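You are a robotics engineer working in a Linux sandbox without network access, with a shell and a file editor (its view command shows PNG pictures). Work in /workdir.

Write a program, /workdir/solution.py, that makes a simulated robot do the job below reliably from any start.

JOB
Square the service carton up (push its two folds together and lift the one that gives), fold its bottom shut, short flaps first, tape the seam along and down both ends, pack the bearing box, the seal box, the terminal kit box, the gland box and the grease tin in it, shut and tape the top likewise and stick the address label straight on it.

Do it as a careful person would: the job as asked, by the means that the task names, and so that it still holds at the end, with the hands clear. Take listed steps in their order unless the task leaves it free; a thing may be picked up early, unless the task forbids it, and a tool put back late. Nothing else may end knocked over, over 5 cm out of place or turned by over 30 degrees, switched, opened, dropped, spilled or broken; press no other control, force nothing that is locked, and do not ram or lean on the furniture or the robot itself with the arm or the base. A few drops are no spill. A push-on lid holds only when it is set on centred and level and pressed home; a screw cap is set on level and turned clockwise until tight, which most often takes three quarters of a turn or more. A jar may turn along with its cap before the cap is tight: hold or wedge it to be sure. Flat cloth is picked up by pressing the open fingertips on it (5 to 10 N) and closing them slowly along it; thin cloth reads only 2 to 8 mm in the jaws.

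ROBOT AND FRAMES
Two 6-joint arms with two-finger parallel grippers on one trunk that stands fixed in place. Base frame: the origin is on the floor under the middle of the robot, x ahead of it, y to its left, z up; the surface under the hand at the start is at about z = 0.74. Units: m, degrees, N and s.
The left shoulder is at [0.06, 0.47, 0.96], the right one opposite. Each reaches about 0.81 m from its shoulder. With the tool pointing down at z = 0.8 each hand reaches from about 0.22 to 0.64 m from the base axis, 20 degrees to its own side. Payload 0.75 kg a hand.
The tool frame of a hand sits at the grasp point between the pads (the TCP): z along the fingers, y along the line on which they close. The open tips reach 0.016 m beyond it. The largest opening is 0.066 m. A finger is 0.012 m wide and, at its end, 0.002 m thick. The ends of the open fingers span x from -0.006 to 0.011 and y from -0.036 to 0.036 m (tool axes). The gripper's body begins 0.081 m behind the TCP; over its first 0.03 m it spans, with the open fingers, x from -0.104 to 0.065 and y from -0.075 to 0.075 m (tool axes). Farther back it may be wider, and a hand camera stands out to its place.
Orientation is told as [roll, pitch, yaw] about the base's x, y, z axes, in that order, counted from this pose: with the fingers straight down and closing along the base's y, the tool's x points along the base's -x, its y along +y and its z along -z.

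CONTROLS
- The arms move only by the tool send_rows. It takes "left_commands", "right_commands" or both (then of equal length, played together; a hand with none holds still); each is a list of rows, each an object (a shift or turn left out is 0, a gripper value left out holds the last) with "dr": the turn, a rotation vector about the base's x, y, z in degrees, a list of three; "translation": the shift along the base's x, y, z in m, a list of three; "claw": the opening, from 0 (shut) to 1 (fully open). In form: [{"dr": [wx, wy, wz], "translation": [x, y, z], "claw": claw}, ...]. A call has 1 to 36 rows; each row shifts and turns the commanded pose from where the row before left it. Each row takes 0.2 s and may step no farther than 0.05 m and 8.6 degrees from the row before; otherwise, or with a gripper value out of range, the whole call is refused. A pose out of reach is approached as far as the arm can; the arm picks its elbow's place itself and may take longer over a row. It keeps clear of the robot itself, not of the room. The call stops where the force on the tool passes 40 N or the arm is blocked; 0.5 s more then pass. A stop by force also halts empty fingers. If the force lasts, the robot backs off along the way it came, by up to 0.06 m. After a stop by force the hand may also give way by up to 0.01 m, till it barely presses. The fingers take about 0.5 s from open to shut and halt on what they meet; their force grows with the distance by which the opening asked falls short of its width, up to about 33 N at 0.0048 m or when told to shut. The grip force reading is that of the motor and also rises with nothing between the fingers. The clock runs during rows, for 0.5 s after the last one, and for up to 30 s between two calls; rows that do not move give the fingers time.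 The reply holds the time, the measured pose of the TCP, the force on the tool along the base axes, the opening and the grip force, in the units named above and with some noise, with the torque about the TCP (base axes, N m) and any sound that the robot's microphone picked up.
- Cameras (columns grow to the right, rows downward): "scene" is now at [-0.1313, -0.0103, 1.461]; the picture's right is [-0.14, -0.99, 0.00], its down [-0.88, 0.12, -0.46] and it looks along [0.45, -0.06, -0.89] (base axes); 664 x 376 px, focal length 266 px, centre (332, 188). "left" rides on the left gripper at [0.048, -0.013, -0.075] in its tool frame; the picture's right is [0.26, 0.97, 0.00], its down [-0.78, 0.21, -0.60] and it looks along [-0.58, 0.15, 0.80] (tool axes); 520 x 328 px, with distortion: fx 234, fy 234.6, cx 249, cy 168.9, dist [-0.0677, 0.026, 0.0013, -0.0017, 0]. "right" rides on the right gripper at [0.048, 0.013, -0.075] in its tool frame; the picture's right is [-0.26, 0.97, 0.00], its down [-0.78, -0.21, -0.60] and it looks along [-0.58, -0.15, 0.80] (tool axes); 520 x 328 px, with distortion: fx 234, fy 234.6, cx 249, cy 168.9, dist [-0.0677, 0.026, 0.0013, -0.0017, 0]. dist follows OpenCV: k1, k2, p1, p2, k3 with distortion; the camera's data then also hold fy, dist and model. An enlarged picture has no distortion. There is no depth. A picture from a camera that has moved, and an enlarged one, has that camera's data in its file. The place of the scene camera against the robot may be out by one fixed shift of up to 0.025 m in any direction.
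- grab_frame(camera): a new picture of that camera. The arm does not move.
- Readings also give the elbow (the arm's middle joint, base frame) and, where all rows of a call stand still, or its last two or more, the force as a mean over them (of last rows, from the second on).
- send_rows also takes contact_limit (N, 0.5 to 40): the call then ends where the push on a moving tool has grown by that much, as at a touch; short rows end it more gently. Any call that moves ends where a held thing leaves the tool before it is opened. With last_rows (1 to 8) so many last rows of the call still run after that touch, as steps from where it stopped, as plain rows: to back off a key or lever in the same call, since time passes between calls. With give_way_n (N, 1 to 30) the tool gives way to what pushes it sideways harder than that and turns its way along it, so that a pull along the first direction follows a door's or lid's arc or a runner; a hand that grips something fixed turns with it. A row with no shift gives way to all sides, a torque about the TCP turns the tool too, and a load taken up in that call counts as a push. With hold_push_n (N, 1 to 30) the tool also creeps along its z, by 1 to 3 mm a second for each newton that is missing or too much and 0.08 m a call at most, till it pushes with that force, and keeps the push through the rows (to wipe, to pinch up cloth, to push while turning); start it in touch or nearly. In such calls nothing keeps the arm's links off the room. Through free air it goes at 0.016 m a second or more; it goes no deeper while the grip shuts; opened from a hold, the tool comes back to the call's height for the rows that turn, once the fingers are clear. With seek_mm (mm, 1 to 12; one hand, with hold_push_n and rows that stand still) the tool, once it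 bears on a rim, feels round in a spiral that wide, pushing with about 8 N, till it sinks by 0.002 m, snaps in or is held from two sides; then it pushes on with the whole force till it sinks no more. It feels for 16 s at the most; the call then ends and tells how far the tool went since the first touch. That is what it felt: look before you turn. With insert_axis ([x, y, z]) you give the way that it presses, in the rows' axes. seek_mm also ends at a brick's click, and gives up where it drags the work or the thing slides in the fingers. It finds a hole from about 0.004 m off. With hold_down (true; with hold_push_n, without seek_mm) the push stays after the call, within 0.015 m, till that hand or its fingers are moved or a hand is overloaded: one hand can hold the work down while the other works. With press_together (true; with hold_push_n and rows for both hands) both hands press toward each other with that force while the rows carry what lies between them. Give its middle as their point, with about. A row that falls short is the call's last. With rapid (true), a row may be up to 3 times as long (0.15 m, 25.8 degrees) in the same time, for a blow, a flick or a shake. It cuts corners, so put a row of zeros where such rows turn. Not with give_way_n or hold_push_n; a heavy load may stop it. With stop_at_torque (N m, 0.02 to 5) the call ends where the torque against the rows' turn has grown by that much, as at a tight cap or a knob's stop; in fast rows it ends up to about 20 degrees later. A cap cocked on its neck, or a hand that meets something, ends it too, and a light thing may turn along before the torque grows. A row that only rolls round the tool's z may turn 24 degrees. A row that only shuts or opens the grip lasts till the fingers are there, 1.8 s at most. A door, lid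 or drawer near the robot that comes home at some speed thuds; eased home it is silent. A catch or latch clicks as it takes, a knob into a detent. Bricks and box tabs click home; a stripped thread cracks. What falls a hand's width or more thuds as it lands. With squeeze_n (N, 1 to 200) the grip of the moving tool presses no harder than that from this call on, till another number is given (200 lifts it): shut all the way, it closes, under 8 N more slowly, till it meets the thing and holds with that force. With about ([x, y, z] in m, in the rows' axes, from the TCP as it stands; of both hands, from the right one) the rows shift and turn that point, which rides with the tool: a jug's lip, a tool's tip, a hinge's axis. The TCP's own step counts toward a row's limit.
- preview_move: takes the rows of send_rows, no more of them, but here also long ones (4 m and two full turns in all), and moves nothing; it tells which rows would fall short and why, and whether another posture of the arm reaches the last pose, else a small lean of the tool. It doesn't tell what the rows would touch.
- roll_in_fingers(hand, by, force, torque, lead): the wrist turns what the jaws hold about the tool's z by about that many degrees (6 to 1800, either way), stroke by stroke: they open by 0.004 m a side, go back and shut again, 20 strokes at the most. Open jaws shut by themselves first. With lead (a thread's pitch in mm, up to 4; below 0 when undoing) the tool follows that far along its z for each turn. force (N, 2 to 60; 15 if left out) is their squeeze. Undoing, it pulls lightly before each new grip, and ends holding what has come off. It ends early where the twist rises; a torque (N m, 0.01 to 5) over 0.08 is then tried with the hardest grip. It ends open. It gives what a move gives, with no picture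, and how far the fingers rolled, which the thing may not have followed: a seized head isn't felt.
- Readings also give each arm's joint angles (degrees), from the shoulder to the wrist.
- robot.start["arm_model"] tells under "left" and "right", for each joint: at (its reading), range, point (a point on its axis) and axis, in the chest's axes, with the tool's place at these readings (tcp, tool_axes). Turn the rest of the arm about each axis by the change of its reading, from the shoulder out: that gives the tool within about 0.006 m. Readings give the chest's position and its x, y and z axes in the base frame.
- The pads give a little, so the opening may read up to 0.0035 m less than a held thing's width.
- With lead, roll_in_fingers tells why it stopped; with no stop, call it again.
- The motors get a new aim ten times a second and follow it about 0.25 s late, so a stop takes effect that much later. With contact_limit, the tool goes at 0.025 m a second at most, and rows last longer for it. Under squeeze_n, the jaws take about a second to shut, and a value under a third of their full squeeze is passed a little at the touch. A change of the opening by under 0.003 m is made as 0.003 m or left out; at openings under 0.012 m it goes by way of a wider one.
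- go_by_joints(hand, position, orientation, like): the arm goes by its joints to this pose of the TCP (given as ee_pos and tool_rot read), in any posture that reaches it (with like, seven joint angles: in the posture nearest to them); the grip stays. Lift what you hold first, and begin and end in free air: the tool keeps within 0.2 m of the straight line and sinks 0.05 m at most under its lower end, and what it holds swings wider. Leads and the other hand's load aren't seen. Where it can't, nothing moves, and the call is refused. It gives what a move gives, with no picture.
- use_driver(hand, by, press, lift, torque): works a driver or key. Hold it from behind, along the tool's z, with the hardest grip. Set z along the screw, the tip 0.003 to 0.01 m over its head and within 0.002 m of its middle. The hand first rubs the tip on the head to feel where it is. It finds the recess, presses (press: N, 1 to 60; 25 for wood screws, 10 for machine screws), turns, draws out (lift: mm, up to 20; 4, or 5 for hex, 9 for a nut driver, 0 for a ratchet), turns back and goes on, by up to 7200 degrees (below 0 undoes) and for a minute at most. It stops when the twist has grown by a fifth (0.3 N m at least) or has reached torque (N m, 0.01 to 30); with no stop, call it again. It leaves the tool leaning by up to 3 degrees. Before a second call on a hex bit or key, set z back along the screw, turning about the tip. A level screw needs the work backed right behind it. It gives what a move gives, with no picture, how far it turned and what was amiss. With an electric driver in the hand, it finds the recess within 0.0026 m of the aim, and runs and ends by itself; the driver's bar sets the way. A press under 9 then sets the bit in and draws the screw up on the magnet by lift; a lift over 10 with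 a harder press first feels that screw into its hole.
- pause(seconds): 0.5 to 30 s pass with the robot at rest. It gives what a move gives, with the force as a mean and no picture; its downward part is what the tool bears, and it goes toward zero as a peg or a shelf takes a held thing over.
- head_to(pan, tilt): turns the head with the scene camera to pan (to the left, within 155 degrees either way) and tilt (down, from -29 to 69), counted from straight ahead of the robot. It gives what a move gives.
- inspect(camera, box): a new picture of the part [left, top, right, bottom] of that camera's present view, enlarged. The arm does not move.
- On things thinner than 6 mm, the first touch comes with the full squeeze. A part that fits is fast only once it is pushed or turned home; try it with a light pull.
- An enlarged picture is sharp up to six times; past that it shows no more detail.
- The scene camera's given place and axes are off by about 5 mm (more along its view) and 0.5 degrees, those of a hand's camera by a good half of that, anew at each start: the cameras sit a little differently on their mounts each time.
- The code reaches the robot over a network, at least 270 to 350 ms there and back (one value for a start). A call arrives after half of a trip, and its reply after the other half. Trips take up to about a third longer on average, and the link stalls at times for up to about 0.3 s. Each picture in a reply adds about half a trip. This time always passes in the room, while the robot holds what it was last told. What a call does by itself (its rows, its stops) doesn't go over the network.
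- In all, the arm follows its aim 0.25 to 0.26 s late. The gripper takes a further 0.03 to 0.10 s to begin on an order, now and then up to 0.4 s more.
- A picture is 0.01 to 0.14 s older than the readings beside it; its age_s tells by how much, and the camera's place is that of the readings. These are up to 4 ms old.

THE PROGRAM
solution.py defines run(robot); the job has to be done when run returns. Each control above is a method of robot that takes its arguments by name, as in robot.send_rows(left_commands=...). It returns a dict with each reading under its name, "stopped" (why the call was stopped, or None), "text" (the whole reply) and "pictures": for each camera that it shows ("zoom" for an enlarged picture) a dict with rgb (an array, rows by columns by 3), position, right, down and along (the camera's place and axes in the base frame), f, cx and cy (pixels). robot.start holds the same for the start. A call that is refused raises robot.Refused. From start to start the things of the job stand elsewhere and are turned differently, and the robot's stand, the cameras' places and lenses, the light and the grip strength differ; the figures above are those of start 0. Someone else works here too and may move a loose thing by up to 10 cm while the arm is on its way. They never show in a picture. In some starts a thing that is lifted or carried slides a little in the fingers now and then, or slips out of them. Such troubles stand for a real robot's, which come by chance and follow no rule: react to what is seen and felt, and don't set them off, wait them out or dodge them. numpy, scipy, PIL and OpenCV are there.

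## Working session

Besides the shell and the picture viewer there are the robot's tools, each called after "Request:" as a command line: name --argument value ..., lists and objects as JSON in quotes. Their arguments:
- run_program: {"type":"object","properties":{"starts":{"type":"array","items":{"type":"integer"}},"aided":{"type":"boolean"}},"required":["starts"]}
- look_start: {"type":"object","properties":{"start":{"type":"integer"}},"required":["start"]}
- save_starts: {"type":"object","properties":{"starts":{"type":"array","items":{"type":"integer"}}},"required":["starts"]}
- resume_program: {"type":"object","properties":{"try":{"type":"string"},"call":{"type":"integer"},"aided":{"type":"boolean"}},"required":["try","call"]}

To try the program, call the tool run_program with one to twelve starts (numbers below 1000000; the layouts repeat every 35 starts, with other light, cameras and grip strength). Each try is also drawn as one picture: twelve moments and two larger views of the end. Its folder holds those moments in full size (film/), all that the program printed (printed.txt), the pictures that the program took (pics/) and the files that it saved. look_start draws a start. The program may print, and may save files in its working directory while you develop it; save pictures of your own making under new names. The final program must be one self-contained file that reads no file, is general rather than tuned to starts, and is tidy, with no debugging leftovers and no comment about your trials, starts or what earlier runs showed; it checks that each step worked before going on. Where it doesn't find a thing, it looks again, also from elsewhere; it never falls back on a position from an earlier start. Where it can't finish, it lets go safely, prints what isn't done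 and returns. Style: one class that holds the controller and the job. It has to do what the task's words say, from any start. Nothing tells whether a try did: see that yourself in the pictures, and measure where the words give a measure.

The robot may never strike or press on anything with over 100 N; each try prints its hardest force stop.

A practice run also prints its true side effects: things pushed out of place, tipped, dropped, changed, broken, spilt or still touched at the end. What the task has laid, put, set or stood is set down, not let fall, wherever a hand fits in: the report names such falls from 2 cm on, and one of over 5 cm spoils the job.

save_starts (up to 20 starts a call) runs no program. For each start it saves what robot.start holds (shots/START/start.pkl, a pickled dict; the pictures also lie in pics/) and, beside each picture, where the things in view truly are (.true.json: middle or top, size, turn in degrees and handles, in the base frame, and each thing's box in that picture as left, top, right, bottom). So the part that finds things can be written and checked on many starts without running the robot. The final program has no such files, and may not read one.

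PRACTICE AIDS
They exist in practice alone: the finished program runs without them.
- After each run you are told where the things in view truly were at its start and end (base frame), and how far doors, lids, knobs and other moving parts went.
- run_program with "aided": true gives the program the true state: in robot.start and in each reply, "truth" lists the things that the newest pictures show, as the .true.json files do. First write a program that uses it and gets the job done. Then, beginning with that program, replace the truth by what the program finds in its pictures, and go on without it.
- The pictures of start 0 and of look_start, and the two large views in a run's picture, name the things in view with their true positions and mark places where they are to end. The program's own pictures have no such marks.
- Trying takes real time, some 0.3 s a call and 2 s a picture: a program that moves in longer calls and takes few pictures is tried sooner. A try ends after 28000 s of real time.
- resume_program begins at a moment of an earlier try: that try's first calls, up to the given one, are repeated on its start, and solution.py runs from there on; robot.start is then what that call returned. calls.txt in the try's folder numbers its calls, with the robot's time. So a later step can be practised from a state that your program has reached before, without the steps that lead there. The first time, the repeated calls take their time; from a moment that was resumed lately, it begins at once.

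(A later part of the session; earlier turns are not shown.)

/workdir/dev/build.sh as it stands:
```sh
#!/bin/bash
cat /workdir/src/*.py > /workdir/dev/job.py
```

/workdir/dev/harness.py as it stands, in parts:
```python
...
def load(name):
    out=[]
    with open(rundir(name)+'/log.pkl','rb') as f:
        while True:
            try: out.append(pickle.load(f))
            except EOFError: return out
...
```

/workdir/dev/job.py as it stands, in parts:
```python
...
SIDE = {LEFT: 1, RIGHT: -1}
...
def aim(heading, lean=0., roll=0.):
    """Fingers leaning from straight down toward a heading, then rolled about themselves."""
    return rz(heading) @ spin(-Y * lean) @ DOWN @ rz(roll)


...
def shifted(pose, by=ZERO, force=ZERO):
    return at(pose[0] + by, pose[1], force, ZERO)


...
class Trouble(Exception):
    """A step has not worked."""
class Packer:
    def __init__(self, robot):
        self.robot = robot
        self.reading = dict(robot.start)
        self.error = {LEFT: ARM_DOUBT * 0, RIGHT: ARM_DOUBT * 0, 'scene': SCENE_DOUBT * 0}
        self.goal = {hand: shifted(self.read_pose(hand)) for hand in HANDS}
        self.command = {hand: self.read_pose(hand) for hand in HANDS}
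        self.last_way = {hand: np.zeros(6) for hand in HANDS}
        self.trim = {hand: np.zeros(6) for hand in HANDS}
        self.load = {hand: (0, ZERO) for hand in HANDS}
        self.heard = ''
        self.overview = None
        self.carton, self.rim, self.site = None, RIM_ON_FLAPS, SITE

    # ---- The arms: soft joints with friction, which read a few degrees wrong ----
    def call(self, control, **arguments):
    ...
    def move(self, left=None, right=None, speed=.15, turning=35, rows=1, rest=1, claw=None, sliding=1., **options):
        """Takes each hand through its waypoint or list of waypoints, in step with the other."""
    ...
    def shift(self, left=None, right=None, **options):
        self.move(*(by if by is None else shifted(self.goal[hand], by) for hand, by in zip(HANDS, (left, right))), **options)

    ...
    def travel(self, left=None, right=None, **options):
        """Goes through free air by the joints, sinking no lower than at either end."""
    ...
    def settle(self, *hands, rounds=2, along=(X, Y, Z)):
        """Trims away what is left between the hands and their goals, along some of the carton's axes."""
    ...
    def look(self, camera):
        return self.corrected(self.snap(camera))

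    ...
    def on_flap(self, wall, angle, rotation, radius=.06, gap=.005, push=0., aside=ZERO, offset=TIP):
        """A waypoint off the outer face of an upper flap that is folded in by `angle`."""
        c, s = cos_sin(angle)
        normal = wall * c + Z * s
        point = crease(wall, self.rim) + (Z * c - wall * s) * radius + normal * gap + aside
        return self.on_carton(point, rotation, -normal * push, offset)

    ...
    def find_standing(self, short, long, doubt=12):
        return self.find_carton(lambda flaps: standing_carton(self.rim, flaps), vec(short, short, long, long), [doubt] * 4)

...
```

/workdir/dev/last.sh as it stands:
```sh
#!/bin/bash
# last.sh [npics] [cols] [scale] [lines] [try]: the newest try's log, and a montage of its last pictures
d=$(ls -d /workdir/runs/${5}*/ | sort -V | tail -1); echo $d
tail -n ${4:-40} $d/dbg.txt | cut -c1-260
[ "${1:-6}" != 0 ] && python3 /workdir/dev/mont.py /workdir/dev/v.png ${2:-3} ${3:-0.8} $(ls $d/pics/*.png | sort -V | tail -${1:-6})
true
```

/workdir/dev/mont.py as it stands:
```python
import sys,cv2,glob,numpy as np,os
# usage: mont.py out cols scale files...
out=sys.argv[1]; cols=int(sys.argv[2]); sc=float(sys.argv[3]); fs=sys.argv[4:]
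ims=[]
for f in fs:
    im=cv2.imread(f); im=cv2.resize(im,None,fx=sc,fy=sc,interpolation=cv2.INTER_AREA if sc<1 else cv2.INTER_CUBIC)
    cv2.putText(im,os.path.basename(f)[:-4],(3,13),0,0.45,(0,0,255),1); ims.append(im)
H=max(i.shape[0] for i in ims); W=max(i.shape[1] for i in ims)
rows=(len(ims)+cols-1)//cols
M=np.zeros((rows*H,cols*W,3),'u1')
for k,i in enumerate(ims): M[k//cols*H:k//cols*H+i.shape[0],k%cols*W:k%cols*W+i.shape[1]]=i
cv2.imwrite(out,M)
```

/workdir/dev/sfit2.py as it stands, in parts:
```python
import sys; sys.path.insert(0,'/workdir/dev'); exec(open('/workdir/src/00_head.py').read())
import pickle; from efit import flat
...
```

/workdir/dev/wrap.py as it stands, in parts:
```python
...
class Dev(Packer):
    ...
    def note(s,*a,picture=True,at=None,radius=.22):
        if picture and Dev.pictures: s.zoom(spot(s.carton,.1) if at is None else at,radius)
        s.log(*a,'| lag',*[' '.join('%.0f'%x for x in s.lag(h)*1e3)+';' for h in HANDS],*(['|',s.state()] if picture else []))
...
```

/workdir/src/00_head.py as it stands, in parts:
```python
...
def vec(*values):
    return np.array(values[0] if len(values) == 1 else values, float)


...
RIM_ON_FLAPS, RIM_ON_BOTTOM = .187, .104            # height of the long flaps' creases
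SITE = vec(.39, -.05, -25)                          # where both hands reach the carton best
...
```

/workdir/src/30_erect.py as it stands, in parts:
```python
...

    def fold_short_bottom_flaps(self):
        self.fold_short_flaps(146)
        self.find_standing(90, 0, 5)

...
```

```bash
cd /workdir && tail -25 runs/061_start21/dbg.txt | cut -c1-260; echo; tail -30 runs/063_start21/dbg.txt | cut -c1-260; cat dev/harness.py
```

```text
[77] angle 20 -4m [-0m 0m 2m] | lag -4 0 0; -0 -0 -2;
[79] angle 30 -11m [-1m -2m 1m] | lag -2 -2 -0; 2 -1 -1; | [439m 50m 742m -90 0]
[81] open 42 | lag -2 -2 -0; 1 -0 -0; | [439m 50m 742m -90 0]
[83] open 48 | lag -1 -4 3; 1 1 1; | [439m 49m 742m -90 0]
[85] open 54 | lag -2 -4 -2; 2 -2 -1; | [440m 15m 745m -90 2] rw=56
[87] open 64 | lag 0 -2 -0; 2 -0 -0; | [439m -22m 746m -90 2] rw=67
[89] open 77 | lag 0 -1 -1; 3 -1 -1; | [438m -51m 747m -90 3] rw=80
[91] open 86 | lag 2 2 -2; 3 -3 -1; | [437m -62m 749m -90 3] rw=90
[93] open 88 | lag 2 2 -2; 3 0 0; | [437m -62m 749m -90 3] rw=92
[95] open 88 | lag 0 -2 0; 3 0 -0; | [437m -61m 742m -90 0] rw=88
[97] open 88 | lag 3 -0 1; 3 -0 -0; | [437m -61m 742m -90 0] rw=88
[99] open 88 | lag -2 -2 -1; 3 -0 -0; | [437m -61m 742m -90 0] rw=88
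[101] open 88 | lag -3 -2 -0; 3 -1 -1; | [437m -61m 742m -90 0] rw=88
[103] open 88 | lag 1 3 -0; 4 -3 -1; | [436m -42m 742m -90 0] rw=93
[105] open 102 | lag 1 1 0; 3 -1 0; | [436m -39m 742m -90 0] rw=105
[107] open 102 | lag 2 1 0; 3 -1 1; | [436m -38m 742m -90 0] rw=105
[112] over | lag 3 -2 -1; -3 3 -10; | [443m -33m 742m -89 0] rw=135
[119] carton [438m -36m -88.8 -1.3] [319m 675m 760m] | [439m -38m 742m -89 0] rw=93
[119] STEP 2 stand it bottom up t 229.8
[128] gripped 2m 2m | lag -1 0 -0; -0 1 0; | [439m -38m 742m -89 0] rw=92
[131] stood 2m 3m | lag 3 1 -1; 3 -4 1; | [366m -33m 940m -90 91] lb=-39 rb=-39 rw=90
[141] carton [379m -41m -91.9 -18.8 -19.7 2.3 -3.4] [500m 513m 664m] | [380m -37m 921m -91 90] lb=-19 rb=-20 rw=87
[141] STEP 3 fold the short bottom flaps t 271.2
[147] STOP stopped in row 9 (left hand): the force on the tool passed its limit at 40 N (the readings are from after the stop); the commanded pose is now the measured one []
[147] TROUBLE a move was cut short (stopped in row 9 (left hand): the force on the tool passed its limit at 40 N (the readings are from after the stop); the commanded pose is now the measured one) [872 743 736 377 395]

[141] STEP 3 fold the short bottom flaps t 271.2
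[146] a | lag -1 -1 1; 0 0 1; | [370m -33m 921m -90 90] lb=-19 rb=-19 rw=89
[148] b | lag -3 -3 6; 0 -1 2; | [370m -34m 921m -90 90] lb=-16 rb=-19 rw=88
[150] short 0 [-128m 2m 232m] [127m -0m 234m] | lag -2 -1 5; -0 0 3; | [357m -14m 921m -74 90] lb=-8 rb=-7 rw=72
[153] settled 0 | lag 1 -0 5; 1 -1 3; | [358m -13m 921m -73 90] lb=-9 rb=-7 rw=71
[155] short 20 [-105m -6m 229m] [104m -4m 232m] | lag 6 3 6; 3 -4 3; | [378m 10m 921m -44 90] lb=-10 rb=-9 rw=52
[158] settled 20 | lag -0 5 7; -0 -5 3; | [381m 11m 922m -44 90] lb=-11 rb=-9 rw=52
[160] short 40 [-87m -1m 218m] [88m -1m 222m] | lag 1 4 10; 1 -3 5; | [375m 21m 921m -39 90] lb=-9 rb=-8 rw=41
[162] settled 40 | lag 1 4 10; 1 -3 5; | [376m 21m 921m -39 90] lb=-9 rb=-8 rw=41
[162] TROUBLE enough [880 755 899]
"""Development only: records every call, and replays the first calls of an earlier try."""
import pickle, os, sys, numpy as np, cv2, json
class Mismatch(BaseException): pass
def pack(r):
    if not isinstance(r,dict): return r
    r=dict(r); P={}
    for c,p in r.get('pictures',{}).items():
        p=dict(p); p['rgb']=cv2.imencode('.png',np.ascontiguousarray(p['rgb']),[cv2.IMWRITE_PNG_COMPRESSION,1])[1].tobytes(); P[c]=p
    r['pictures']=P; return r
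def unpack(r):
    if not isinstance(r,dict): return r
    r=dict(r); P={}
    for c,p in r.get('pictures',{}).items():
        p=dict(p); p['rgb']=cv2.imdecode(np.frombuffer(p['rgb'],'u1'),1); P[c]=p
    r['pictures']=P; return r
def rundir(name):
    name=str(name)
    if os.path.isdir(name): return name
    import glob
    g=glob.glob('/workdir/runs/%s*'%(name.zfill(3)+'_' if name.isdigit() else name)); return sorted(g)[0]
def load(name):
    out=[]
    with open(rundir(name)+'/log.pkl','rb') as f:
        while True:
            try: out.append(pickle.load(f))
            except EOFError: return out
def same(a,b):
    if isinstance(a,dict): return isinstance(b,dict) and a.keys()==b.keys() and all(same(a[k],b[k]) for k in a)
    if isinstance(a,(list,tuple,np.ndarray)): return isinstance(b,(list,tuple,np.ndarray)) and len(a)==len(b) and all(same(x,y) for x,y in zip(a,b))
    if isinstance(a,(float,np.floating)): return abs(a-b)<2e-5
    return a==b
class OffRefused(Exception): pass
class Rec:
    def __init__(s,robot,replay=None,upto=0,strict=True):
        s._r=robot; s.n=0; s._log=load(replay) if replay else None; s._upto=upto if replay else 0; s._strict=strict
        s.Refused=robot.Refused if robot else OffRefused
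        s._f=open('log.pkl','wb') if robot else None
        first=s._log[0] if replay else ('start',{},pack(robot.start))
        s.start=unpack(first[2]); s._w(first)
    def _w(s,e):
        if s._f: pickle.dump(e,s._f); s._f.flush()
    def __getattr__(s,name):
        def call(**kw):
            s.n+=1
            if s.n<=s._upto:
                if s.n>=len(s._log): raise Mismatch(s.n-1,'end of log')
                e=s._log[s.n]
                if e[0]!=name or (s._strict and not same(e[1],kw)): raise Mismatch(s.n-1,name,e[0])
                s._w(e)
                if isinstance(e[2],str): raise s.Refused(e[2])
                return unpack(e[2])
            try: r=getattr(s._r,name)(**kw)
            except s._r.Refused as x:
                s._w((name,kw,str(x))); raise
            s._w((name,kw,pack(r))); return r
        return call
```

View /workdir/runs/063_start21/pics/179_zoom.png

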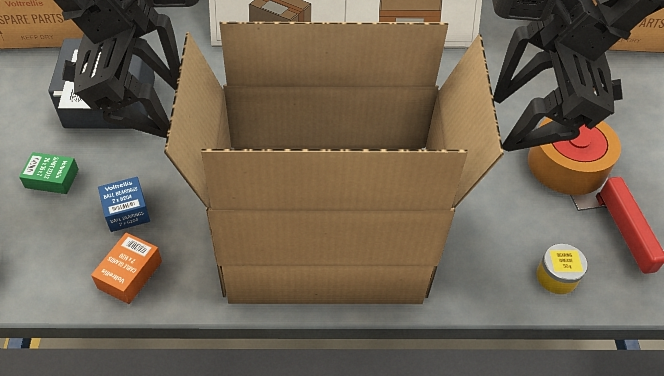

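```bash
cd /workdir && cat > dev/x1.py <<'EOF'
def fold_short_flaps(self, deepest):
    for i in range(3):
        self.note('rest',self.reading['t']); self.call('pause',seconds=1.3)
    self.find_standing(-15,0)
    def flaps(angle, push=0., gap=.005):
        lean = np.interp(angle, (0, 60, 90, 145), (8, 20, 28, 18))
        radius = np.interp(angle, (-45, -20, 0, 30, 60), (.095, .072, .06, .056, .054))
        return [self.on_flap(-X * SIDE[hand], angle, aim(90 - 90 * SIDE[hand], lean), radius, gap, push) for hand in HANDS]
    self.travel(*(shifted(waypoint, Z * .06) for waypoint in flaps(-45)), claw=1)
    self.move(*flaps(-45))
    self.settle(*HANDS)
    self.note('a')
    for angle in (-30,-15,0, 15, 30, 45, 60):
        self.move(*flaps(angle, np.interp(angle, (-30,-10, 40), (0,2, 4))), speed=.05, rows=2)
        self.note('short', angle)
    raise Trouble('enough')
Dev.fold_short_flaps=fold_short_flaps
EOF
python3 dev/go.py 061 3 -x dev/x1.py
```

```text
(141, 'inspect', 'send_rows')
resume 061_start21 141
```

Request:
resume_program --try "061_start21" --call 141 --aided true

```text
start 21: the program ran to its end; ended at 308 s after 30 calls; force stops 0; side effects: sp carton left bottom is still touched; sp carton right bottom is still touched; picture: runs/064_start21/film.png
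truly, at the start (base frame, m): service carton middle [0.44, 0.035, 0.742], turned -90.0 degrees; bearing box middle [0.418, 0.226, 0.757], turned -71.0 degrees; service carton inside top [0.395, 0.035, 0.828], turned -90.0 degrees; seal box middle [0.474, 0.336, 0.752], turned 170.0 degrees; terminal kit box middle [0.316, 0.41, 0.758], turned 76.0 degrees; gland box middle [0.322, 0.205, 0.756], turned 61.0 degrees; grease tin middle [0.32, -0.32, 0.758], turned -90.0 degrees; address label middle [0.59, 0.28, 0.815], turned -90.0 degrees; service carton front bottom flap middle [0.346, 0.035, 0.742], turned to 0.0 degrees (shut 90.0, open 0.0); service carton left bottom flap middle [0.35, 0.07, 0.749], turned to 0.0 degrees (shut 90.0, open 0.0); service carton back bottom flap middle [0.346, -0.135, 0.752], turned to 0.0 degrees (shut 90.0, open 0.0); service carton left wall middle [0.44, 0.07, 0.749], turned to 2.0 degrees (shut 90.0, open 0.0); service carton back wall middle [0.44, -0.135, 0.752], turned to 178.0 degrees (shut 90.0, open 0.0); label feeder middle [0.616, 0.28, 0.777], turned -90.0 degrees; service carton left top flap middle [0.53, 0.07, 0.749], turned to 0.0 degrees (shut 90.0, open 0.0); service carton front top flap middle [0.534, 0.035, 0.742], turned to 0.0 degrees (shut 90.0, open 0.0)
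truly, at the end (base frame, m): service carton middle [0.282, -0.035, 0.876], turned -90.0 degrees; bearing box middle [0.418, 0.226, 0.757], turned -71.0 degrees; service carton inside top [0.369, -0.035, 0.921], turned -90.0 degrees; seal box middle [0.474, 0.336, 0.752], turned 170.0 degrees; terminal kit box middle [0.316, 0.41, 0.758], turned 76.0 degrees; gland box middle [0.321, 0.208, 0.756], turned 62.0 degrees; grease tin middle [0.32, -0.32, 0.758], turned -90.0 degrees; address label middle [0.59, 0.28, 0.815], turned -90.0 degrees; service carton left bottom flap middle [0.369, 0.046, 0.94], turned to 66.4 degrees (shut 90.0, open 0.0); service carton right bottom flap middle [0.37, -0.121, 0.945], turned to 59.0 degrees (shut 90.0, open 0.0); service carton left wall middle [0.369, 0.086, 0.876], turned to 89.1 degrees (shut 90.0, open 0.0); service carton right wall middle [0.37, -0.158, 0.876], turned to 89.1 degrees (shut 90.0, open 0.0); service carton back bottom flap middle [0.456, -0.037, 0.97], turned to 0.0 degrees (shut 90.0, open 0.0); service carton front bottom flap middle [0.282, -0.035, 0.97], turned to 0.1 degrees (shut 90.0, open 0.0); service carton back wall middle [0.456, -0.037, 0.876], turned to 90.9 degrees (shut 90.0, open 0.0); service carton left top flap middle [0.369, 0.086, 0.787], turned to 0.0 degrees (shut 90.0, open 0.0)
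truly, parts that move: service carton front bottom flap turns from 90 (shut) to 0 (open) degrees: 0 at the start, 0 to 0.1 on the way, 0.1 at the end; service carton left bottom flap turns from 90 (shut) to 0 (open) degrees: 0 at the start, -19.3 to 66.4 on the way, 66.4 at the end; service carton back bottom flap turns from 90 (shut) to 0 (open) degrees: 0 at the start, 0 to 0 on the way, 0 at the end; service carton left wall turns from 90 (shut) to 0 (open) degrees: 2 at the start, 2 to 89.1 on the way, 89.1 at the end; service carton back wall turns from 90 (shut) to 0 (open) degrees: 178 at the start, 90.9 to 178 on the way, 90.9 at the end; service carton left top flap turns from 90 (shut) to 0 (open) degrees: 0 at the start, 0 to 0 on the way, 0 at the end; service carton front top flap turns from 90 (shut) to 0 (open) degrees: 0 at the start, 0 to 0 on the way, 0 at the end; service carton right bottom flap turns from 90 (shut) to 0 (open) degrees: -19.4 at the start, -19.4 to 59 on the way, 59 at the end
TROUBLE fold the short bottom flaps enough
```

```bash
cd /workdir && dev/last.sh 9 3 0.7 30
```

```text
/workdir/runs/064_start21/
[141] STEP 3 fold the short bottom flaps t 271.2
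[142] rest 271.2 | lag -1 -0 1; 1 -1 -3; | [370m -33m 921m -90 90] lb=-19 rb=-19 rw=89
[144] rest 275.8 | lag 0 -1 1; 1 -1 -2; | [370m -33m 921m -90 90] lb=-19 rb=-19 rw=89
[146] rest 278.6 | lag 0 -1 1; 2 -1 -2; | [370m -33m 921m -90 90] lb=-19 rb=-19 rw=89
[151] carton [368m -36m -90.1 -19.3 -18.9 266m -1.8] [393m 577m 776m] | [370m -33m 921m -90 90] lb=-19 rb=-19 rw=89
[156] a | lag -2 1 1; -0 1 0; | [370m -33m 921m -90 90] lb=-19 rb=-19 rw=89
[158] short -30 | lag -1 -3 2; -1 2 -0; | [370m -33m 921m -90 90] lb=-19 rb=-19 rw=89
[160] short -15 | lag -1 -1 0; -0 1 -3; | [370m -34m 921m -90 90] lb=-10 rb=-12 rw=89
[162] short 0 | lag -2 1 0; -1 -4 -7; | [370m -35m 921m -90 90] lb=4 rb=4 rw=89
[164] short 15 | lag -2 -1 3; -3 -2 -4; | [370m -35m 921m -90 90] lb=15 rb=16 rw=89
[166] short 30 | lag -4 -3 6; -2 2 0; | [370m -35m 921m -90 90] lb=30 rb=29 rw=89
[168] short 45 | lag -4 -3 6; -2 2 -0; | [370m -35m 921m -90 90] lb=47 rb=44 rw=89
[170] short 60 | lag -3 -3 8; -1 2 -1; | [369m -35m 921m -90 90] lb=66 rb=59 rw=89
[170] TROUBLE enough [880 755 901]
```

```bash
cd /workdir && python3 - <<'EOF'
s=open('src/30_erect.py').read()
a=s.index("    def fold_short_flaps(self, deepest):"); b=s.index("    def fold_short_bottom_flaps")
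s=s[:a]+'''    def fold_short_flaps(self, deepest):
        """Folds both at once, and holds them far past square until their creases have set."""
        def flaps(angle, push=0.):
            lean = np.interp(angle, (0, 60, 90, 145), (8, 20, 28, 18))
            radius = np.interp(angle, (-45, -20, 0, 30, 60), (.095, .072, .06, .056, .054))     # keeps the carton down
            return [self.on_flap(-X * SIDE[hand], angle, aim(90 - 90 * SIDE[hand], lean), radius, push=push) for hand in HANDS]

        self.travel(*(shifted(waypoint, Z * .06) for waypoint in flaps(-45)), claw=1)
        self.move(*flaps(-45))
        self.settle(*HANDS)
        for angle in (-30, -15, 0, 15, 30, 45, 60, 75, 90, 105, 120, (120 + deepest) / 2, deepest):
            self.move(*flaps(angle, np.interp(angle, (-30, 0, 90, 145), (0, 2.5, 3, 4.5))), speed=.05, rows=2)
            self.note('short', angle, picture=angle in (60, 90, 120))  #dev
            if angle > 50:
                self.settle(*HANDS, along=[Y])      # the grippers only just pass between the long flaps
        self.call('pause', seconds=20)
        self.note('short')  #dev
        for angle in (120, 90, 70, 50):
            self.move(*flaps(angle, 2 * (angle > 90)), speed=.08)
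        self.shift(vec(0, .04, .07), vec(0, -.04, .07))

'''+s[b:]
open('src/30_erect.py','w').write(s)
s=open('src/00_head.py').read()
s=s.replace("        self.carton, self.rim, self.site = None, RIM_ON_FLAPS, SITE\n","        self.carton, self.rim, self.slant, self.site = None, RIM_ON_FLAPS, 0, SITE\n")
open('src/00_head.py','w').write(s)
EOF
grep -n "" runs/061_start21/calls.txt | sed -n 134,143p | cut -c1-150; python3 dev/go.py 061 2 138
```

```text
134:134 261.8 s send_rows
135:135 263.6 s send_rows
136:136 265.3 s send_rows
137:137 266.8 s send_rows
138:138 271.2 s send_rows
139:139 271.6 s inspect
140:140 272.1 s grab_frame
141:141 272.8 s grab_frame
142:142 275.4 s send_rows
143:143 277.1 s send_rows
resume 061_start21 138
```

Request:
resume_program --try "061_start21" --call 138 --aided true

```text
start 21: the program ran to its end; ended at 439 s after 90 calls; force stops 0; side effects: sp carton back bottom is still touched; sp carton front bottom is still touched; picture: runs/065_start21/film.png
truly, at the start (base frame, m): service carton middle [0.44, 0.035, 0.742], turned -90.0 degrees; bearing box middle [0.418, 0.226, 0.757], turned -71.0 degrees; service carton inside top [0.395, 0.035, 0.828], turned -90.0 degrees; seal box middle [0.474, 0.336, 0.752], turned 170.0 degrees; terminal kit box middle [0.316, 0.41, 0.758], turned 76.0 degrees; gland box middle [0.322, 0.205, 0.756], turned 61.0 degrees; grease tin middle [0.32, -0.32, 0.758], turned -90.0 degrees; address label middle [0.59, 0.28, 0.815], turned -90.0 degrees; service carton front bottom flap middle [0.346, 0.035, 0.742], turned to 0.0 degrees (shut 90.0, open 0.0); service carton left bottom flap middle [0.35, 0.07, 0.749], turned to 0.0 degrees (shut 90.0, open 0.0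); service carton back bottom flap middle [0.346, -0.135, 0.752], turned to 0.0 degrees (shut 90.0, open 0.0); service carton left wall middle [0.44, 0.07, 0.749], turned to 2.0 degrees (shut 90.0, open 0.0); service carton back wall middle [0.44, -0.135, 0.752], turned to 178.0 degrees (shut 90.0, open 0.0); label feeder middle [0.616, 0.28, 0.777], turned -90.0 degrees; service carton left top flap middle [0.53, 0.07, 0.749], turned to 0.0 degrees (shut 90.0, open 0.0); service carton front top flap middle [0.534, 0.035, 0.742], turned to 0.0 degrees (shut 90.0, open 0.0)
truly, at the end (base frame, m): service carton middle [0.351, -0.138, 0.876], turned -26.0 degrees; bearing box middle [0.418, 0.226, 0.757], turned -71.0 degrees; service carton inside top [0.388, -0.06, 0.921], turned -26.0 degrees; seal box middle [0.474, 0.336, 0.752], turned 170.0 degrees; terminal kit box middle [0.316, 0.41, 0.758], turned 76.0 degrees; gland box middle [0.321, 0.208, 0.756], turned 62.0 degrees; grease tin middle [0.32, -0.32, 0.758], turned -90.0 degrees; address label middle [0.59, 0.28, 0.815], turned -90.0 degrees; service carton left bottom flap middle [0.319, -0.028, 0.922], turned to 91.5 degrees (shut 90.0, open 0.0); service carton front bottom flap middle [0.369, -0.099, 0.926], turned to 90.3 degrees (shut 90.0, open 0.0); service carton back bottom flap middle [0.413, -0.023, 0.926], turned to 90.3 degrees (shut 90.0, open 0.0); service carton left wall middle [0.281, -0.008, 0.876], turned to 87.8 degrees (shut 90.0, open 0.0); service carton back wall middle [0.431, 0.016, 0.876], turned to 92.2 degrees (shut 90.0, open 0.0); service carton right bottom flap middle [0.463, -0.094, 0.921], turned to 91.6 degrees (shut 90.0, open 0.0); service carton left top flap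 middle [0.281, -0.008, 0.786], turned to 0.0 degrees (shut 90.0, open 0.0); service carton right wall middle [0.501, -0.113, 0.876], turned to 87.8 degrees (shut 90.0, open 0.0)
truly, parts that move: service carton front bottom flap turns from 90 (shut) to 0 (open) degrees: 0 at the start, -1 to 90.3 on the way, 90.3 at the end; service carton left bottom flap turns from 90 (shut) to 0 (open) degrees: 0 at the start, -40.1 to 150.1 on the way, 91.5 at the end; service carton back bottom flap turns from 90 (shut) to 0 (open) degrees: 0 at the start, -1.5 to 90.3 on the way, 90.3 at the end; service carton left wall turns from 90 (shut) to 0 (open) degrees: 2 at the start, 2 to 135 on the way, 87.8 at the end; service carton back wall turns from 90 (shut) to 0 (open) degrees: 178 at the start, 45 to 178 on the way, 92.2 at the end; service carton left top flap turns from 90 (shut) to 0 (open) degrees: 0 at the start, 0 to 0 on the way, 0 at the end; service carton front top flap turns from 90 (shut) to 0 (open) degrees: 0 at the start, 0 to 2.2 on the way, 2.2 at the end; service carton back top flap turns from 90 (shut) to 0 (open) degrees: 0 at the start, -0.6 to 4.4 on the way, 0.3 at the end
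```

```bash
cd /workdir && dev/last.sh 9 3 0.7 50
```

```text
/workdir/runs/065_start21/
[141] carton [379m -41m -91.9 -18.8 -19.8 2.6 -3] [474m 500m 659m] | [380m -37m 921m -91 90] lb=-19 rb=-20 rw=87
[141] STEP 3 fold the short bottom flaps t 271.2
[146] short -30 | lag -2 -2 3; 0 -0 2;
[147] short -15 | lag -3 -2 -1; -0 2 -1;
[148] short 0 | lag -1 1 1; -1 -4 -7;
[149] short 15 | lag -2 -0 2; -2 -2 -1;
[150] short 30 | lag -6 -4 3; -1 1 1;
[151] short 45 | lag -6 -5 3; -1 0 2;
[153] short 60 | lag -6 -5 3; -1 1 2; | [380m -38m 921m -90 90] lb=61 rb=61 rw=88
[156] short 75 | lag -3 -9 0; -1 2 0;
[160] short 90 | lag -0 -11 -0; 0 3 4; | [378m -37m 921m -90 90] bb=-2 lb=95 rb=101 rw=88
[161] short 105 | lag 13 -4 8; 4 -3 1;
[165] short 120 | lag -2 -2 7; -3 -0 5; | [378m -37m 921m -90 90] bb=-1 lb=134 rb=132 rw=88
[167] short 133 | lag 1 -4 9; 2 1 7;
[170] short 146 | lag 3 4 1; 2 -5 -0;
[174] short | lag -1 4 1; -2 -5 0; | [380m -37m 921m -90 90] bb=-1 lb=150 rb=150 rw=88
[183] carton [380m -40m -90.3 89.5 89.7 -1.6 -3.1] [563m 641m 667m] | [382m -36m 921m -90 90] bb=-1 lb=98 rb=99 rw=88
[183] STEP 4 turn it lengthwise t 347.5
[195] carton [395m -53m -25.7 90 89.5 -1167m -1201m] [475m 521m 712m] | [391m -51m 921m -26 90] bb=-1 lb=92 rb=92 rw=88
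[195] STEP 5 fold the long bottom flaps t 376.5
[206] long [3m 2m -3m] | lag 3 2 -3; -2 -0 2; | [392m -50m 921m -26 90] bb=90 bt=1 fb=2 lb=92 rb=92 rw=88
[214] long [-3m 1m -2m] | lag -5 -2 1; -3 1 -2; | [392m -50m 921m -26 90] bb=48 fb=90 lb=92 rb=92 rw=88
[219] carton [394m -52m -24.9 89.5 88.2 46.8 47] [301m 641m 642m] | [392m -51m 921m -26 90] bb=48 fb=48 ft=2 lb=92 rb=92 rw=88
[219] STEP 6 hold the bottom shut t 416.8
[227] held [-34m -9m 196m] | lag 5 1 -1; 0 2 -1; | [388m -59m 921m -26 90] bb=90 fb=90 ft=2 lb=92 rb=92 rw=88
[228] END t 438.6
```

```bash
cd /workdir && cat dev/e7.py dev/e25.py dev/e27.py; sed -n 1,46p dev/e22.py; cat dev/e26.py dev/e28.py
```

```text
from rig import *
X=A(1,0,0); Yv=A(0,1,0)
GRIP=A(-.043,-.017,-.001); Q=A(.15,-.058,-.029); ROLLER=A(.142,-.051,0)
def gunR(yaw,pitch,roll): return rz(yaw)@turn(Yv,pitch)@turn(X,roll)
def hand(G,pt,at): return (A(at)+G@(GRIP-pt),G@DOWN)
def pickgun(g):
    t=g.truth['red tape gun']; y=t['yaw']; G=rz(y); c=A(t['centre']); p,R=hand(G,0*X,c)
    g.mv(right=(p+Z*.08,R),claw=.75); g.mv(right=(p+Z*.035,R)); g.settle('right'); g.mv(right=(p,R),v=.05); g.settle('right'); g.grip('right',0); g.show('right')
    q=c+G@Q
    for s0,s1 in ((0,.4),(.4,.8)):
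        g.wt['right']=2
        g.mv(right=[hand(gunR(y-20*s,45*s,90*s),Q,q) for s in np.linspace(s0,s1,6)[1:]],w=25); g.show('right'); zoom(g,q,50); tstate(g,'red tape gun')
    g.wt['right']=4; g.load['right']=A(-.06,.02,0)
    g.mv(right=hand(gunR(y-20,45,90),Q,q+Z*.06),w=25); g.show('right'); zoom(g,q,50); tstate(g,'red tape gun'); g.log('want',g.pose('right')[0]-g.pose('right')[1]@DOWN@GRIP)
def main(robot):
    g=Rig2(robot); g.park(); g.state(); c,Y,u,w=cframe(g)
    pickgun(g); g.pic('right')
    G=gunR(0,45,90); a=A(.53,-.13,.766); t=-X
    g.mv(left=tip(A(.44,.1,.85),aim(-60,25,0)),right=hand(G,ROLLER,a+Z*.06),claw={'left':0})
    g.mv(left=tip(A(.44,.1,.742),aim(-60,25,0)),right=hand(G,ROLLER,a+Z*.015),v=.05); g.show(); tstate(g,'red tape gun')
    for k in range(4):
        g.by(right=-Z*.008,v=.03); g.show('right')
    zoom(g,a,40); g.pic('right'); tstate(g,'red tape gun')
    for k in range(3):
        g.by(right=t*.04,v=.04); g.show('right')
    zoom(g,a+t*.06,40); g.pic('right'); tstate(g,'red tape gun')
    g.by(right=Z*.04,v=.04); g.show('right'); zoom(g,a+t*.06,40); g.pic('right'); tstate(g,'red tape gun')
    lookat(g,'left',A(.47,-.13,.78),A(.45,.02,.86)); g.pic('left')
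    g.by(right=Z*.04,v=.04); g.show('right'); g.pic('left')
    g.mv(right=hand(gunR(0,80,90),ROLLER,a+t*.12+Z*.06),w=20); g.show('right'); g.pic('left')
from rig import *
from e12 import *
from e22 import shut
from e23 import tape,roller
from e24 import peek
from e7 import *
def putgun(g,c=A(.464,-.386,.769),y=10):
    G=rz(y); q=c+G@Q
    g.mv(right=[hand(gunR(y-20,45,90),Q,q+Z*.12),hand(gunR(y-20,45,90),Q,q+Z*.02)],w=25); g.wt['right']=2; g.load['right']=A(0,0,0)
    g.mv(right=[hand(gunR(y-20*s,45*s,90*s),Q,q+Z*.012*s) for s in np.linspace(1,0,11)],w=25); g.wt['right']=0
    g.mv(right=g.aim['right'],claw=.75,rest=3); g.by(right=Z*.1); g.pic(); tstate(g,'red tape gun')
def farwall(g):
    c,M=g.c,g.M; u,w,_=M.T
    g.mv(right=(A(.45,-.35,1.0),aim(60,20,0))); lookat(g,'right',c+u*.124-Z*.03,A(.56,-.28,.99),up=5); g.pic('right')
def main(robot):
    g=Rig2(robot); shut(g); tape(g); peek(g); g.mv(left=(A(.3,.3,1.1),DOWN)); putgun(g); farwall(g)
from rig import *
from e12 import *
from e22 import shut
from e7 import pickgun,gunR,hand,ROLLER
def troller(g):
    t=g.truth['red tape gun']; C=A(t['centre']); d=A(t['handles'][0])-C; u,w,_=g.M.T
    p=np.degrees(np.arctan2(d[2],-d@u))+10.3; return C+gunR(g.Y,p,90)@ROLLER,p,d@w
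def roller(g):
    r,p,s=troller(g); t=g.truth['c inside']; c=A(t['top'][0],t['top'][1],.929)
    g.log('roller uwz',((r-c)@g.M*1e3).round(),'pitch',round(p),'side',round(s*1e3),'c',((c-g.c)@g.M*1e3).round()[:2],t['yaw'],'op',g.last['right_opening'])
class Gun:
    def __init__(s,g):
        s.g=g; s.off=DOWN@(ROLLER-A(-.043,-.017,-.001)); s.dp=0; s.c=g.c+Z*.005
    def P(s,a,z,p,b=0):
        u,w,_=s.g.M.T; return at(s.c+u*a+Z*z+w*b,gunR(s.g.Y,p-s.dp,90)@DOWN,s.off)
    def calib(s,pc):
        g=s.g; r,p,_=troller(g); pp,R=g.aim['right']; s.off=R.T@(r-pp); s.dp+=p-pc; g.log('off',s.off,s.dp)
    def go(s,way,fu=0,fz=0,**kw):
        u=s.g.M[:,0]; P=[s.P(*x) for x in way]; F=u*fu+Z*fz
        return s.g.mv(right=P,push={'right':np.r_[F,np.cross(P[-1][1]@s.off,F)]},**kw)
def tape(g,p0=115,f=5):
    G=Gun(g); u,w,_=g.M.T; c=G.c
    def see(left=False):
        g.show('right'); zoom(g,c+u*.1,50); roller(g)
        if left: g.pic('left')
    G.go([(.17,-.04,p0,-.15),(.17,-.04,p0)]); g.settle('right'); see(); G.calib(p0)
    G.go([(.15,-.06,p0)]); G.go([(.136,-.06,p0)],v=.03); see()
    G.go([(.136,-.06,p0)],-f,rows=3,rest=3); see()
    for z in (-.045,-.03,-.015,-.002): G.go([(.136,z,p0)],-f,v=.03); see()
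    for a in (30,60,90):
        ca,sa=cs(a); G.go([(.124+.012*ca,.012*sa,p0-a/6)],-f*ca,-f*sa,rows=3); see()
    G.go([(.08,.012,90)],0,-f,v=.03); see(True)
    return G
def main(robot):
    g=Rig2(robot); shut(g); tape(g)
from rig import *
from e12 import *
from e14 import stand, short
from e15 import more
from e17 import again
from e7 import pickgun,gunR,hand,ROLLER
def yaw(g,T=A(.385,-.075,.924),YT=-25):
    c,M=stand(g); Y=g.truth['c inside']['yaw']
    def P(f,up=0): y=Y+(YT-Y)*f; return tip(c+(T-c)*f+rz(y)@A(0,-.087,.089-.03+up),aim(y,0,0))
    g.mv(left=(A(.3,.3,1.1),DOWN),right=(g.aim['right'][0]+Z*.04,None))
    g.mv(right=[(A(.32,-.15,1.06),aim(0,0,0)),P(0,.05)],claw=.7); g.settle('right'); g.mv(right=P(0),v=.06); g.mv(right=P(0),claw=0,rest=4)
    g.mv(right=[P(f,.005) for f in np.linspace(0,1,7)]+[P(1)],w=25); g.mv(right=P(1),claw=.6,rest=3); g.mv(right=P(1,.05)); look(g,c,90)
def long(g):
    c,M=stand(g); u,w,_=M.T; Y=g.truth['c inside']['yaw']; g.log(c,Y); c=c+Z*.003
    def P(h,a,r=.066,off=.004,lean=55):
        s=-SG[h]; ca,sa=cs(a); return tip(c+s*.087*w+r*(-s*sa*w+ca*Z)+off*(s*ca*w+sa*Z),aim(Y-90*s,lean if h=='left' else 45,0))
    def F(h,a,f): s=-SG[h]; ca,sa=cs(a); return -f*(s*ca*w+sa*Z)
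    L,R=H; B=lambda o:P(R,0,.025,o)
    g.mv(left=[P(L,0,.09,.06),P(L,-20)],right=[P(R,0,.11,.06),B(.025)],claw=1); g.settle(*H)
    g.mv(left=P(L,0),right=B(.003),v=.05)
    for a,f in ((15,6),(30,6),(50,5),(70,4),(86,4)):
        g.mv(left=P(L,a),push={L:F(L,a,f),R:F(R,0,f*cs(a)[0])},v=.04,rows=3)
    look(g,c,90)
    g.mv(left=[P(L,70),P(L,40),P(L,0,.04,.02),P(L,0,-.012,.02)],right=[P(R,0,.025,.015),P(R,0,off=.012)],push={L:Z*0,R:Z*0})
    g.mv(left=P(L,0,-.012,.003),right=P(R,0),v=.05)
    for a,f in ((15,6),(30,6),(50,5),(70,4),(86,4)):
        g.mv(right=P(R,a),push={R:F(R,a,f),L:F(L,0,f*cs(a)[0])},v=.04,rows=3)
    look(g,c,90)
    g.mv(left=[P(L,0,-.012,.03),P(L,0,.1,.04)],right=[P(R,70),P(R,40),P(R,0,.1,.04)],push={L:Z*0,R:Z*0},v=.1); look(g,c,90)
from e20 import hold
def shut(g):
    g.park(); g.state(); square(g); standup(g); short(g); more(g); again(g); g.by(left=A(0,.04,.07),right=A(0,-.04,.07)); yaw(g)
    long(g); hold(g); g.c,g.M=stand(g); g.Y=g.truth['c inside']['yaw']
    g.mv(right=(A(.3,-.45,1.05),DOWN)); g.pic(); pickgun(g)
def tape(g):
    c,M,Y=g.c,g.M,g.Y; u,w,_=M.T; c=c+Z*.005
    P=lambda a,z,p=88:hand(gunR(Y,p,90),ROLLER,c+u*a+Z*z)
    def see(): g.show(); g.pic('left'); zoom(g,c+u*.1,60); g.state(); tstate(g,'red tape gun')
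    g.mv(right=[(P(.165,-.055)[0]-w*.15,P(0,0)[1]),P(.165,-.055)]); g.settle('right'); see()
    g.down('right',d=-u,step=.004,lag=.005); g.mv(push={'right':-u*5},rows=3,rest=3); see()
    g.by(right=Z*.03,v=.03); see()
    g.by(right=Z*.025,v=.03); see()
    g.mv(right=[P(.132,.008),P(.124,.014),P(.10,.012)],push={'right':-Z*5},v=.03); see()
    g.by(right=-u*.04,v=.03); see()
def main(robot):
    g=Rig2(robot); shut(g); tape(g)
from e25 import *
import e25
def main(robot):
    g=Rig2(robot); shut(g); tape(g); peek(g); g.mv(left=(A(.3,.3,1.1),DOWN)); putgun(g); farwall(g)
    g.mv(right=(A(.45,-.35,1.0),DOWN)); t=A(.55,-.40,.76)
    lookat(g,'right',t,A(.52,-.42,.95),up=10); g.pic('right')
    lookat(g,'right',t,A(.50,-.53,.88),up=10); g.pic('right')
    g.mv(right=(A(.3,-.55,1.05),DOWN)); zoom(g,t,32)
from rig import *
from e12 import *
from e14 import stand, short
def creep(g):
    c,M=stand(g); u,w,_=M.T; Y=g.truth['c inside']['yaw']
    def P(h,a,r=.055,off=.006,lean=20):
        s=SG[h]; ca,sa=cs(a); return tip(c+s*.12*u+r*(-s*sa*u+ca*Z)+off*(s*ca*u+sa*Z),aim(Y+90+90*s,lean,0))
    def F(h,a,f): s=SG[h]; ca,sa=cs(a); return -f*(s*ca*u+sa*Z)
    def st(x): g.pic(); g.log(x,[g.truth[f'c {n} bottom flap']['now'] for n in H],g.last['t'])
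    for ts in ((.5,),(10,),(20,),(30,),(30,30),(30,30,30,30)):
        g.mv(**{h:[P(h,a) for a in (90,110,125)] for h in H},push={h:F(h,125,3) for h in H},v=.08)
        for t in ts: g.note(g.r.pause(seconds=t))
        st('held')
        g.mv(**{h:[P(h,a,.055) for a in (100,75,50)] for h in H},push={h:Z*0 for h in H},v=.08); st('rest')
    g.note(g.r.pause(seconds=30)); st('later')
def main(robot):
    g=Rig2(robot); g.park(); g.state(); square(g); standup(g); short(g); creep(g)
```

```bash
cd /workdir && ls runs/05[2-6]_start21/pics | head -120 | tr '\n' ' '; ls shots/21 shots/21/pics; python3 -c "
import json
for t in json.load(open('shots/21/pics/000_scene.true.json')) if 1 else []: print(t)
" | cut -c1-420 | grep -i -E 'gun|tape|roll|label|feeder'
```

```text
runs/052_start21/pics: 243_zoom.json 243_zoom.png 245_zoom.json 245_zoom.png 247_zoom.json 247_zoom.png 249_zoom.json 249_zoom.png 251_zoom.json 251_zoom.png 254_zoom.json 254_zoom.png 256_zoom.json 256_zoom.png 257_left.json 257_left.png  runs/053_start21/pics: 259_left.json 259_left.png 261_zoom.json 261_zoom.png 263_zoom.json 263_zoom.png 265_zoom.json 265_zoom.png 266_left.json 266_left.png 268_zoom.json 268_zoom.png 269_left.json 269_left.png 272_zoom.json 272_zoom.png 274_left.json 274_left.png  runs/054_start21/pics: 276_left.json 276_left.png 283_scene.json 283_scene.png 286_right.json 286_right.png  runs/055_start21/pics: 288_right.json 288_right.png 291_right.json 291_right.png 293_right.json 293_right.png 296_zoom.json 296_zoom.png  runs/056_start21/pics: 227_zoom.json 227_zoom.png 231_zoom.json 231_zoom.png 234_zoom.json 234_zoom.png 237_zoom.json 237_zoom.png 239_zoom.json 239_zoom.png 241_zoom.json 241_zoom.png 243_zoom.json 243_zoom.png 245_zoom.json 245_zoom.png 247_zoom.json 247_zoom.png 249_zoom.json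 249_zoom.png 251_zoom.json 251_zoom.png 254_zoom.json 254_zoom.png 255_left.json 255_left.png shots/21:
pics
start.pkl

shots/21/pics:
000_left.json
000_left.png
000_left.true.json
000_right.json
000_right.png
000_right.true.json
000_scene.json
000_scene.png
000_scene.true.json
```

```bash
cd /workdir && python3 -c "
import json
d=json.load(open('shots/21/pics/000_scene.true.json')); d=d if isinstance(d,list) else d.get('things',d)
for t in d: print(json.dumps(t)[:330])
" | grep -v 'flap\|wall'; python3 dev/mont.py dev/v.png 3 0.9 runs/055_start21/pics/{288,291,293}_right.png runs/055_start21/pics/296_zoom.png runs/053_start21/pics/{263_zoom,265_zoom,266_left,269_left,274_left}.png
```

```text
{"name": "service carton", "centre": [0.44, 0.035, 0.742], "size": [0.24, 0.101, 0.004], "yaw": -90.0, "tilt": 0, "foot_top_z": [0.74, 0.743]}
{"name": "bearing box", "centre": [0.418, 0.226, 0.757], "size": [0.052, 0.052, 0.034], "yaw": -71.0, "tilt": 0, "foot_top_z": [0.74, 0.774], "box": [266, 191, 285, 212]}
{"name": "service carton inside", "top": [0.395, 0.035, 0.828], "size": [0.228, 0.158], "yaw": -90.0}
{"name": "seal box", "centre": [0.474, 0.336, 0.752], "size": [0.045, 0.06, 0.024], "yaw": 170.0, "tilt": 0, "foot_top_z": [0.74, 0.764], "box": [236, 179, 259, 196]}
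{"name": "terminal kit box", "centre": [0.316, 0.41, 0.758], "size": [0.05, 0.078, 0.036], "yaw": 76.0, "tilt": 0, "foot_top_z": [0.74, 0.776], "box": [194, 209, 225, 239]}
{"name": "gland box", "centre": [0.322, 0.205, 0.756], "size": [0.048, 0.07, 0.032], "yaw": 61.0, "tilt": 0, "foot_top_z": [0.74, 0.772], "box": [261, 213, 289, 241]}
{"name": "grease tin", "centre": [0.32, -0.32, 0.758], "size": [0.051, 0.051, 0.037], "yaw": -90.0, "tilt": 0, "foot_top_z": [0.74, 0.777], "box": [437, 228, 459, 249]}
{"name": "address label", "centre": [0.59, 0.28, 0.815], "size": [0.076, 0.114, 0.0], "yaw": -90.0, "tilt": 0, "foot_top_z": [0.814, 0.816], "box": [254, 142, 281, 165]}
{"name": "label feeder", "centre": [0.616, 0.28, 0.777], "size": [0.12, 0.118, 0.075], "yaw": -90.0, "tilt": 0, "foot_top_z": [0.74, 0.815], "box": [250, 137, 291, 173]}
```

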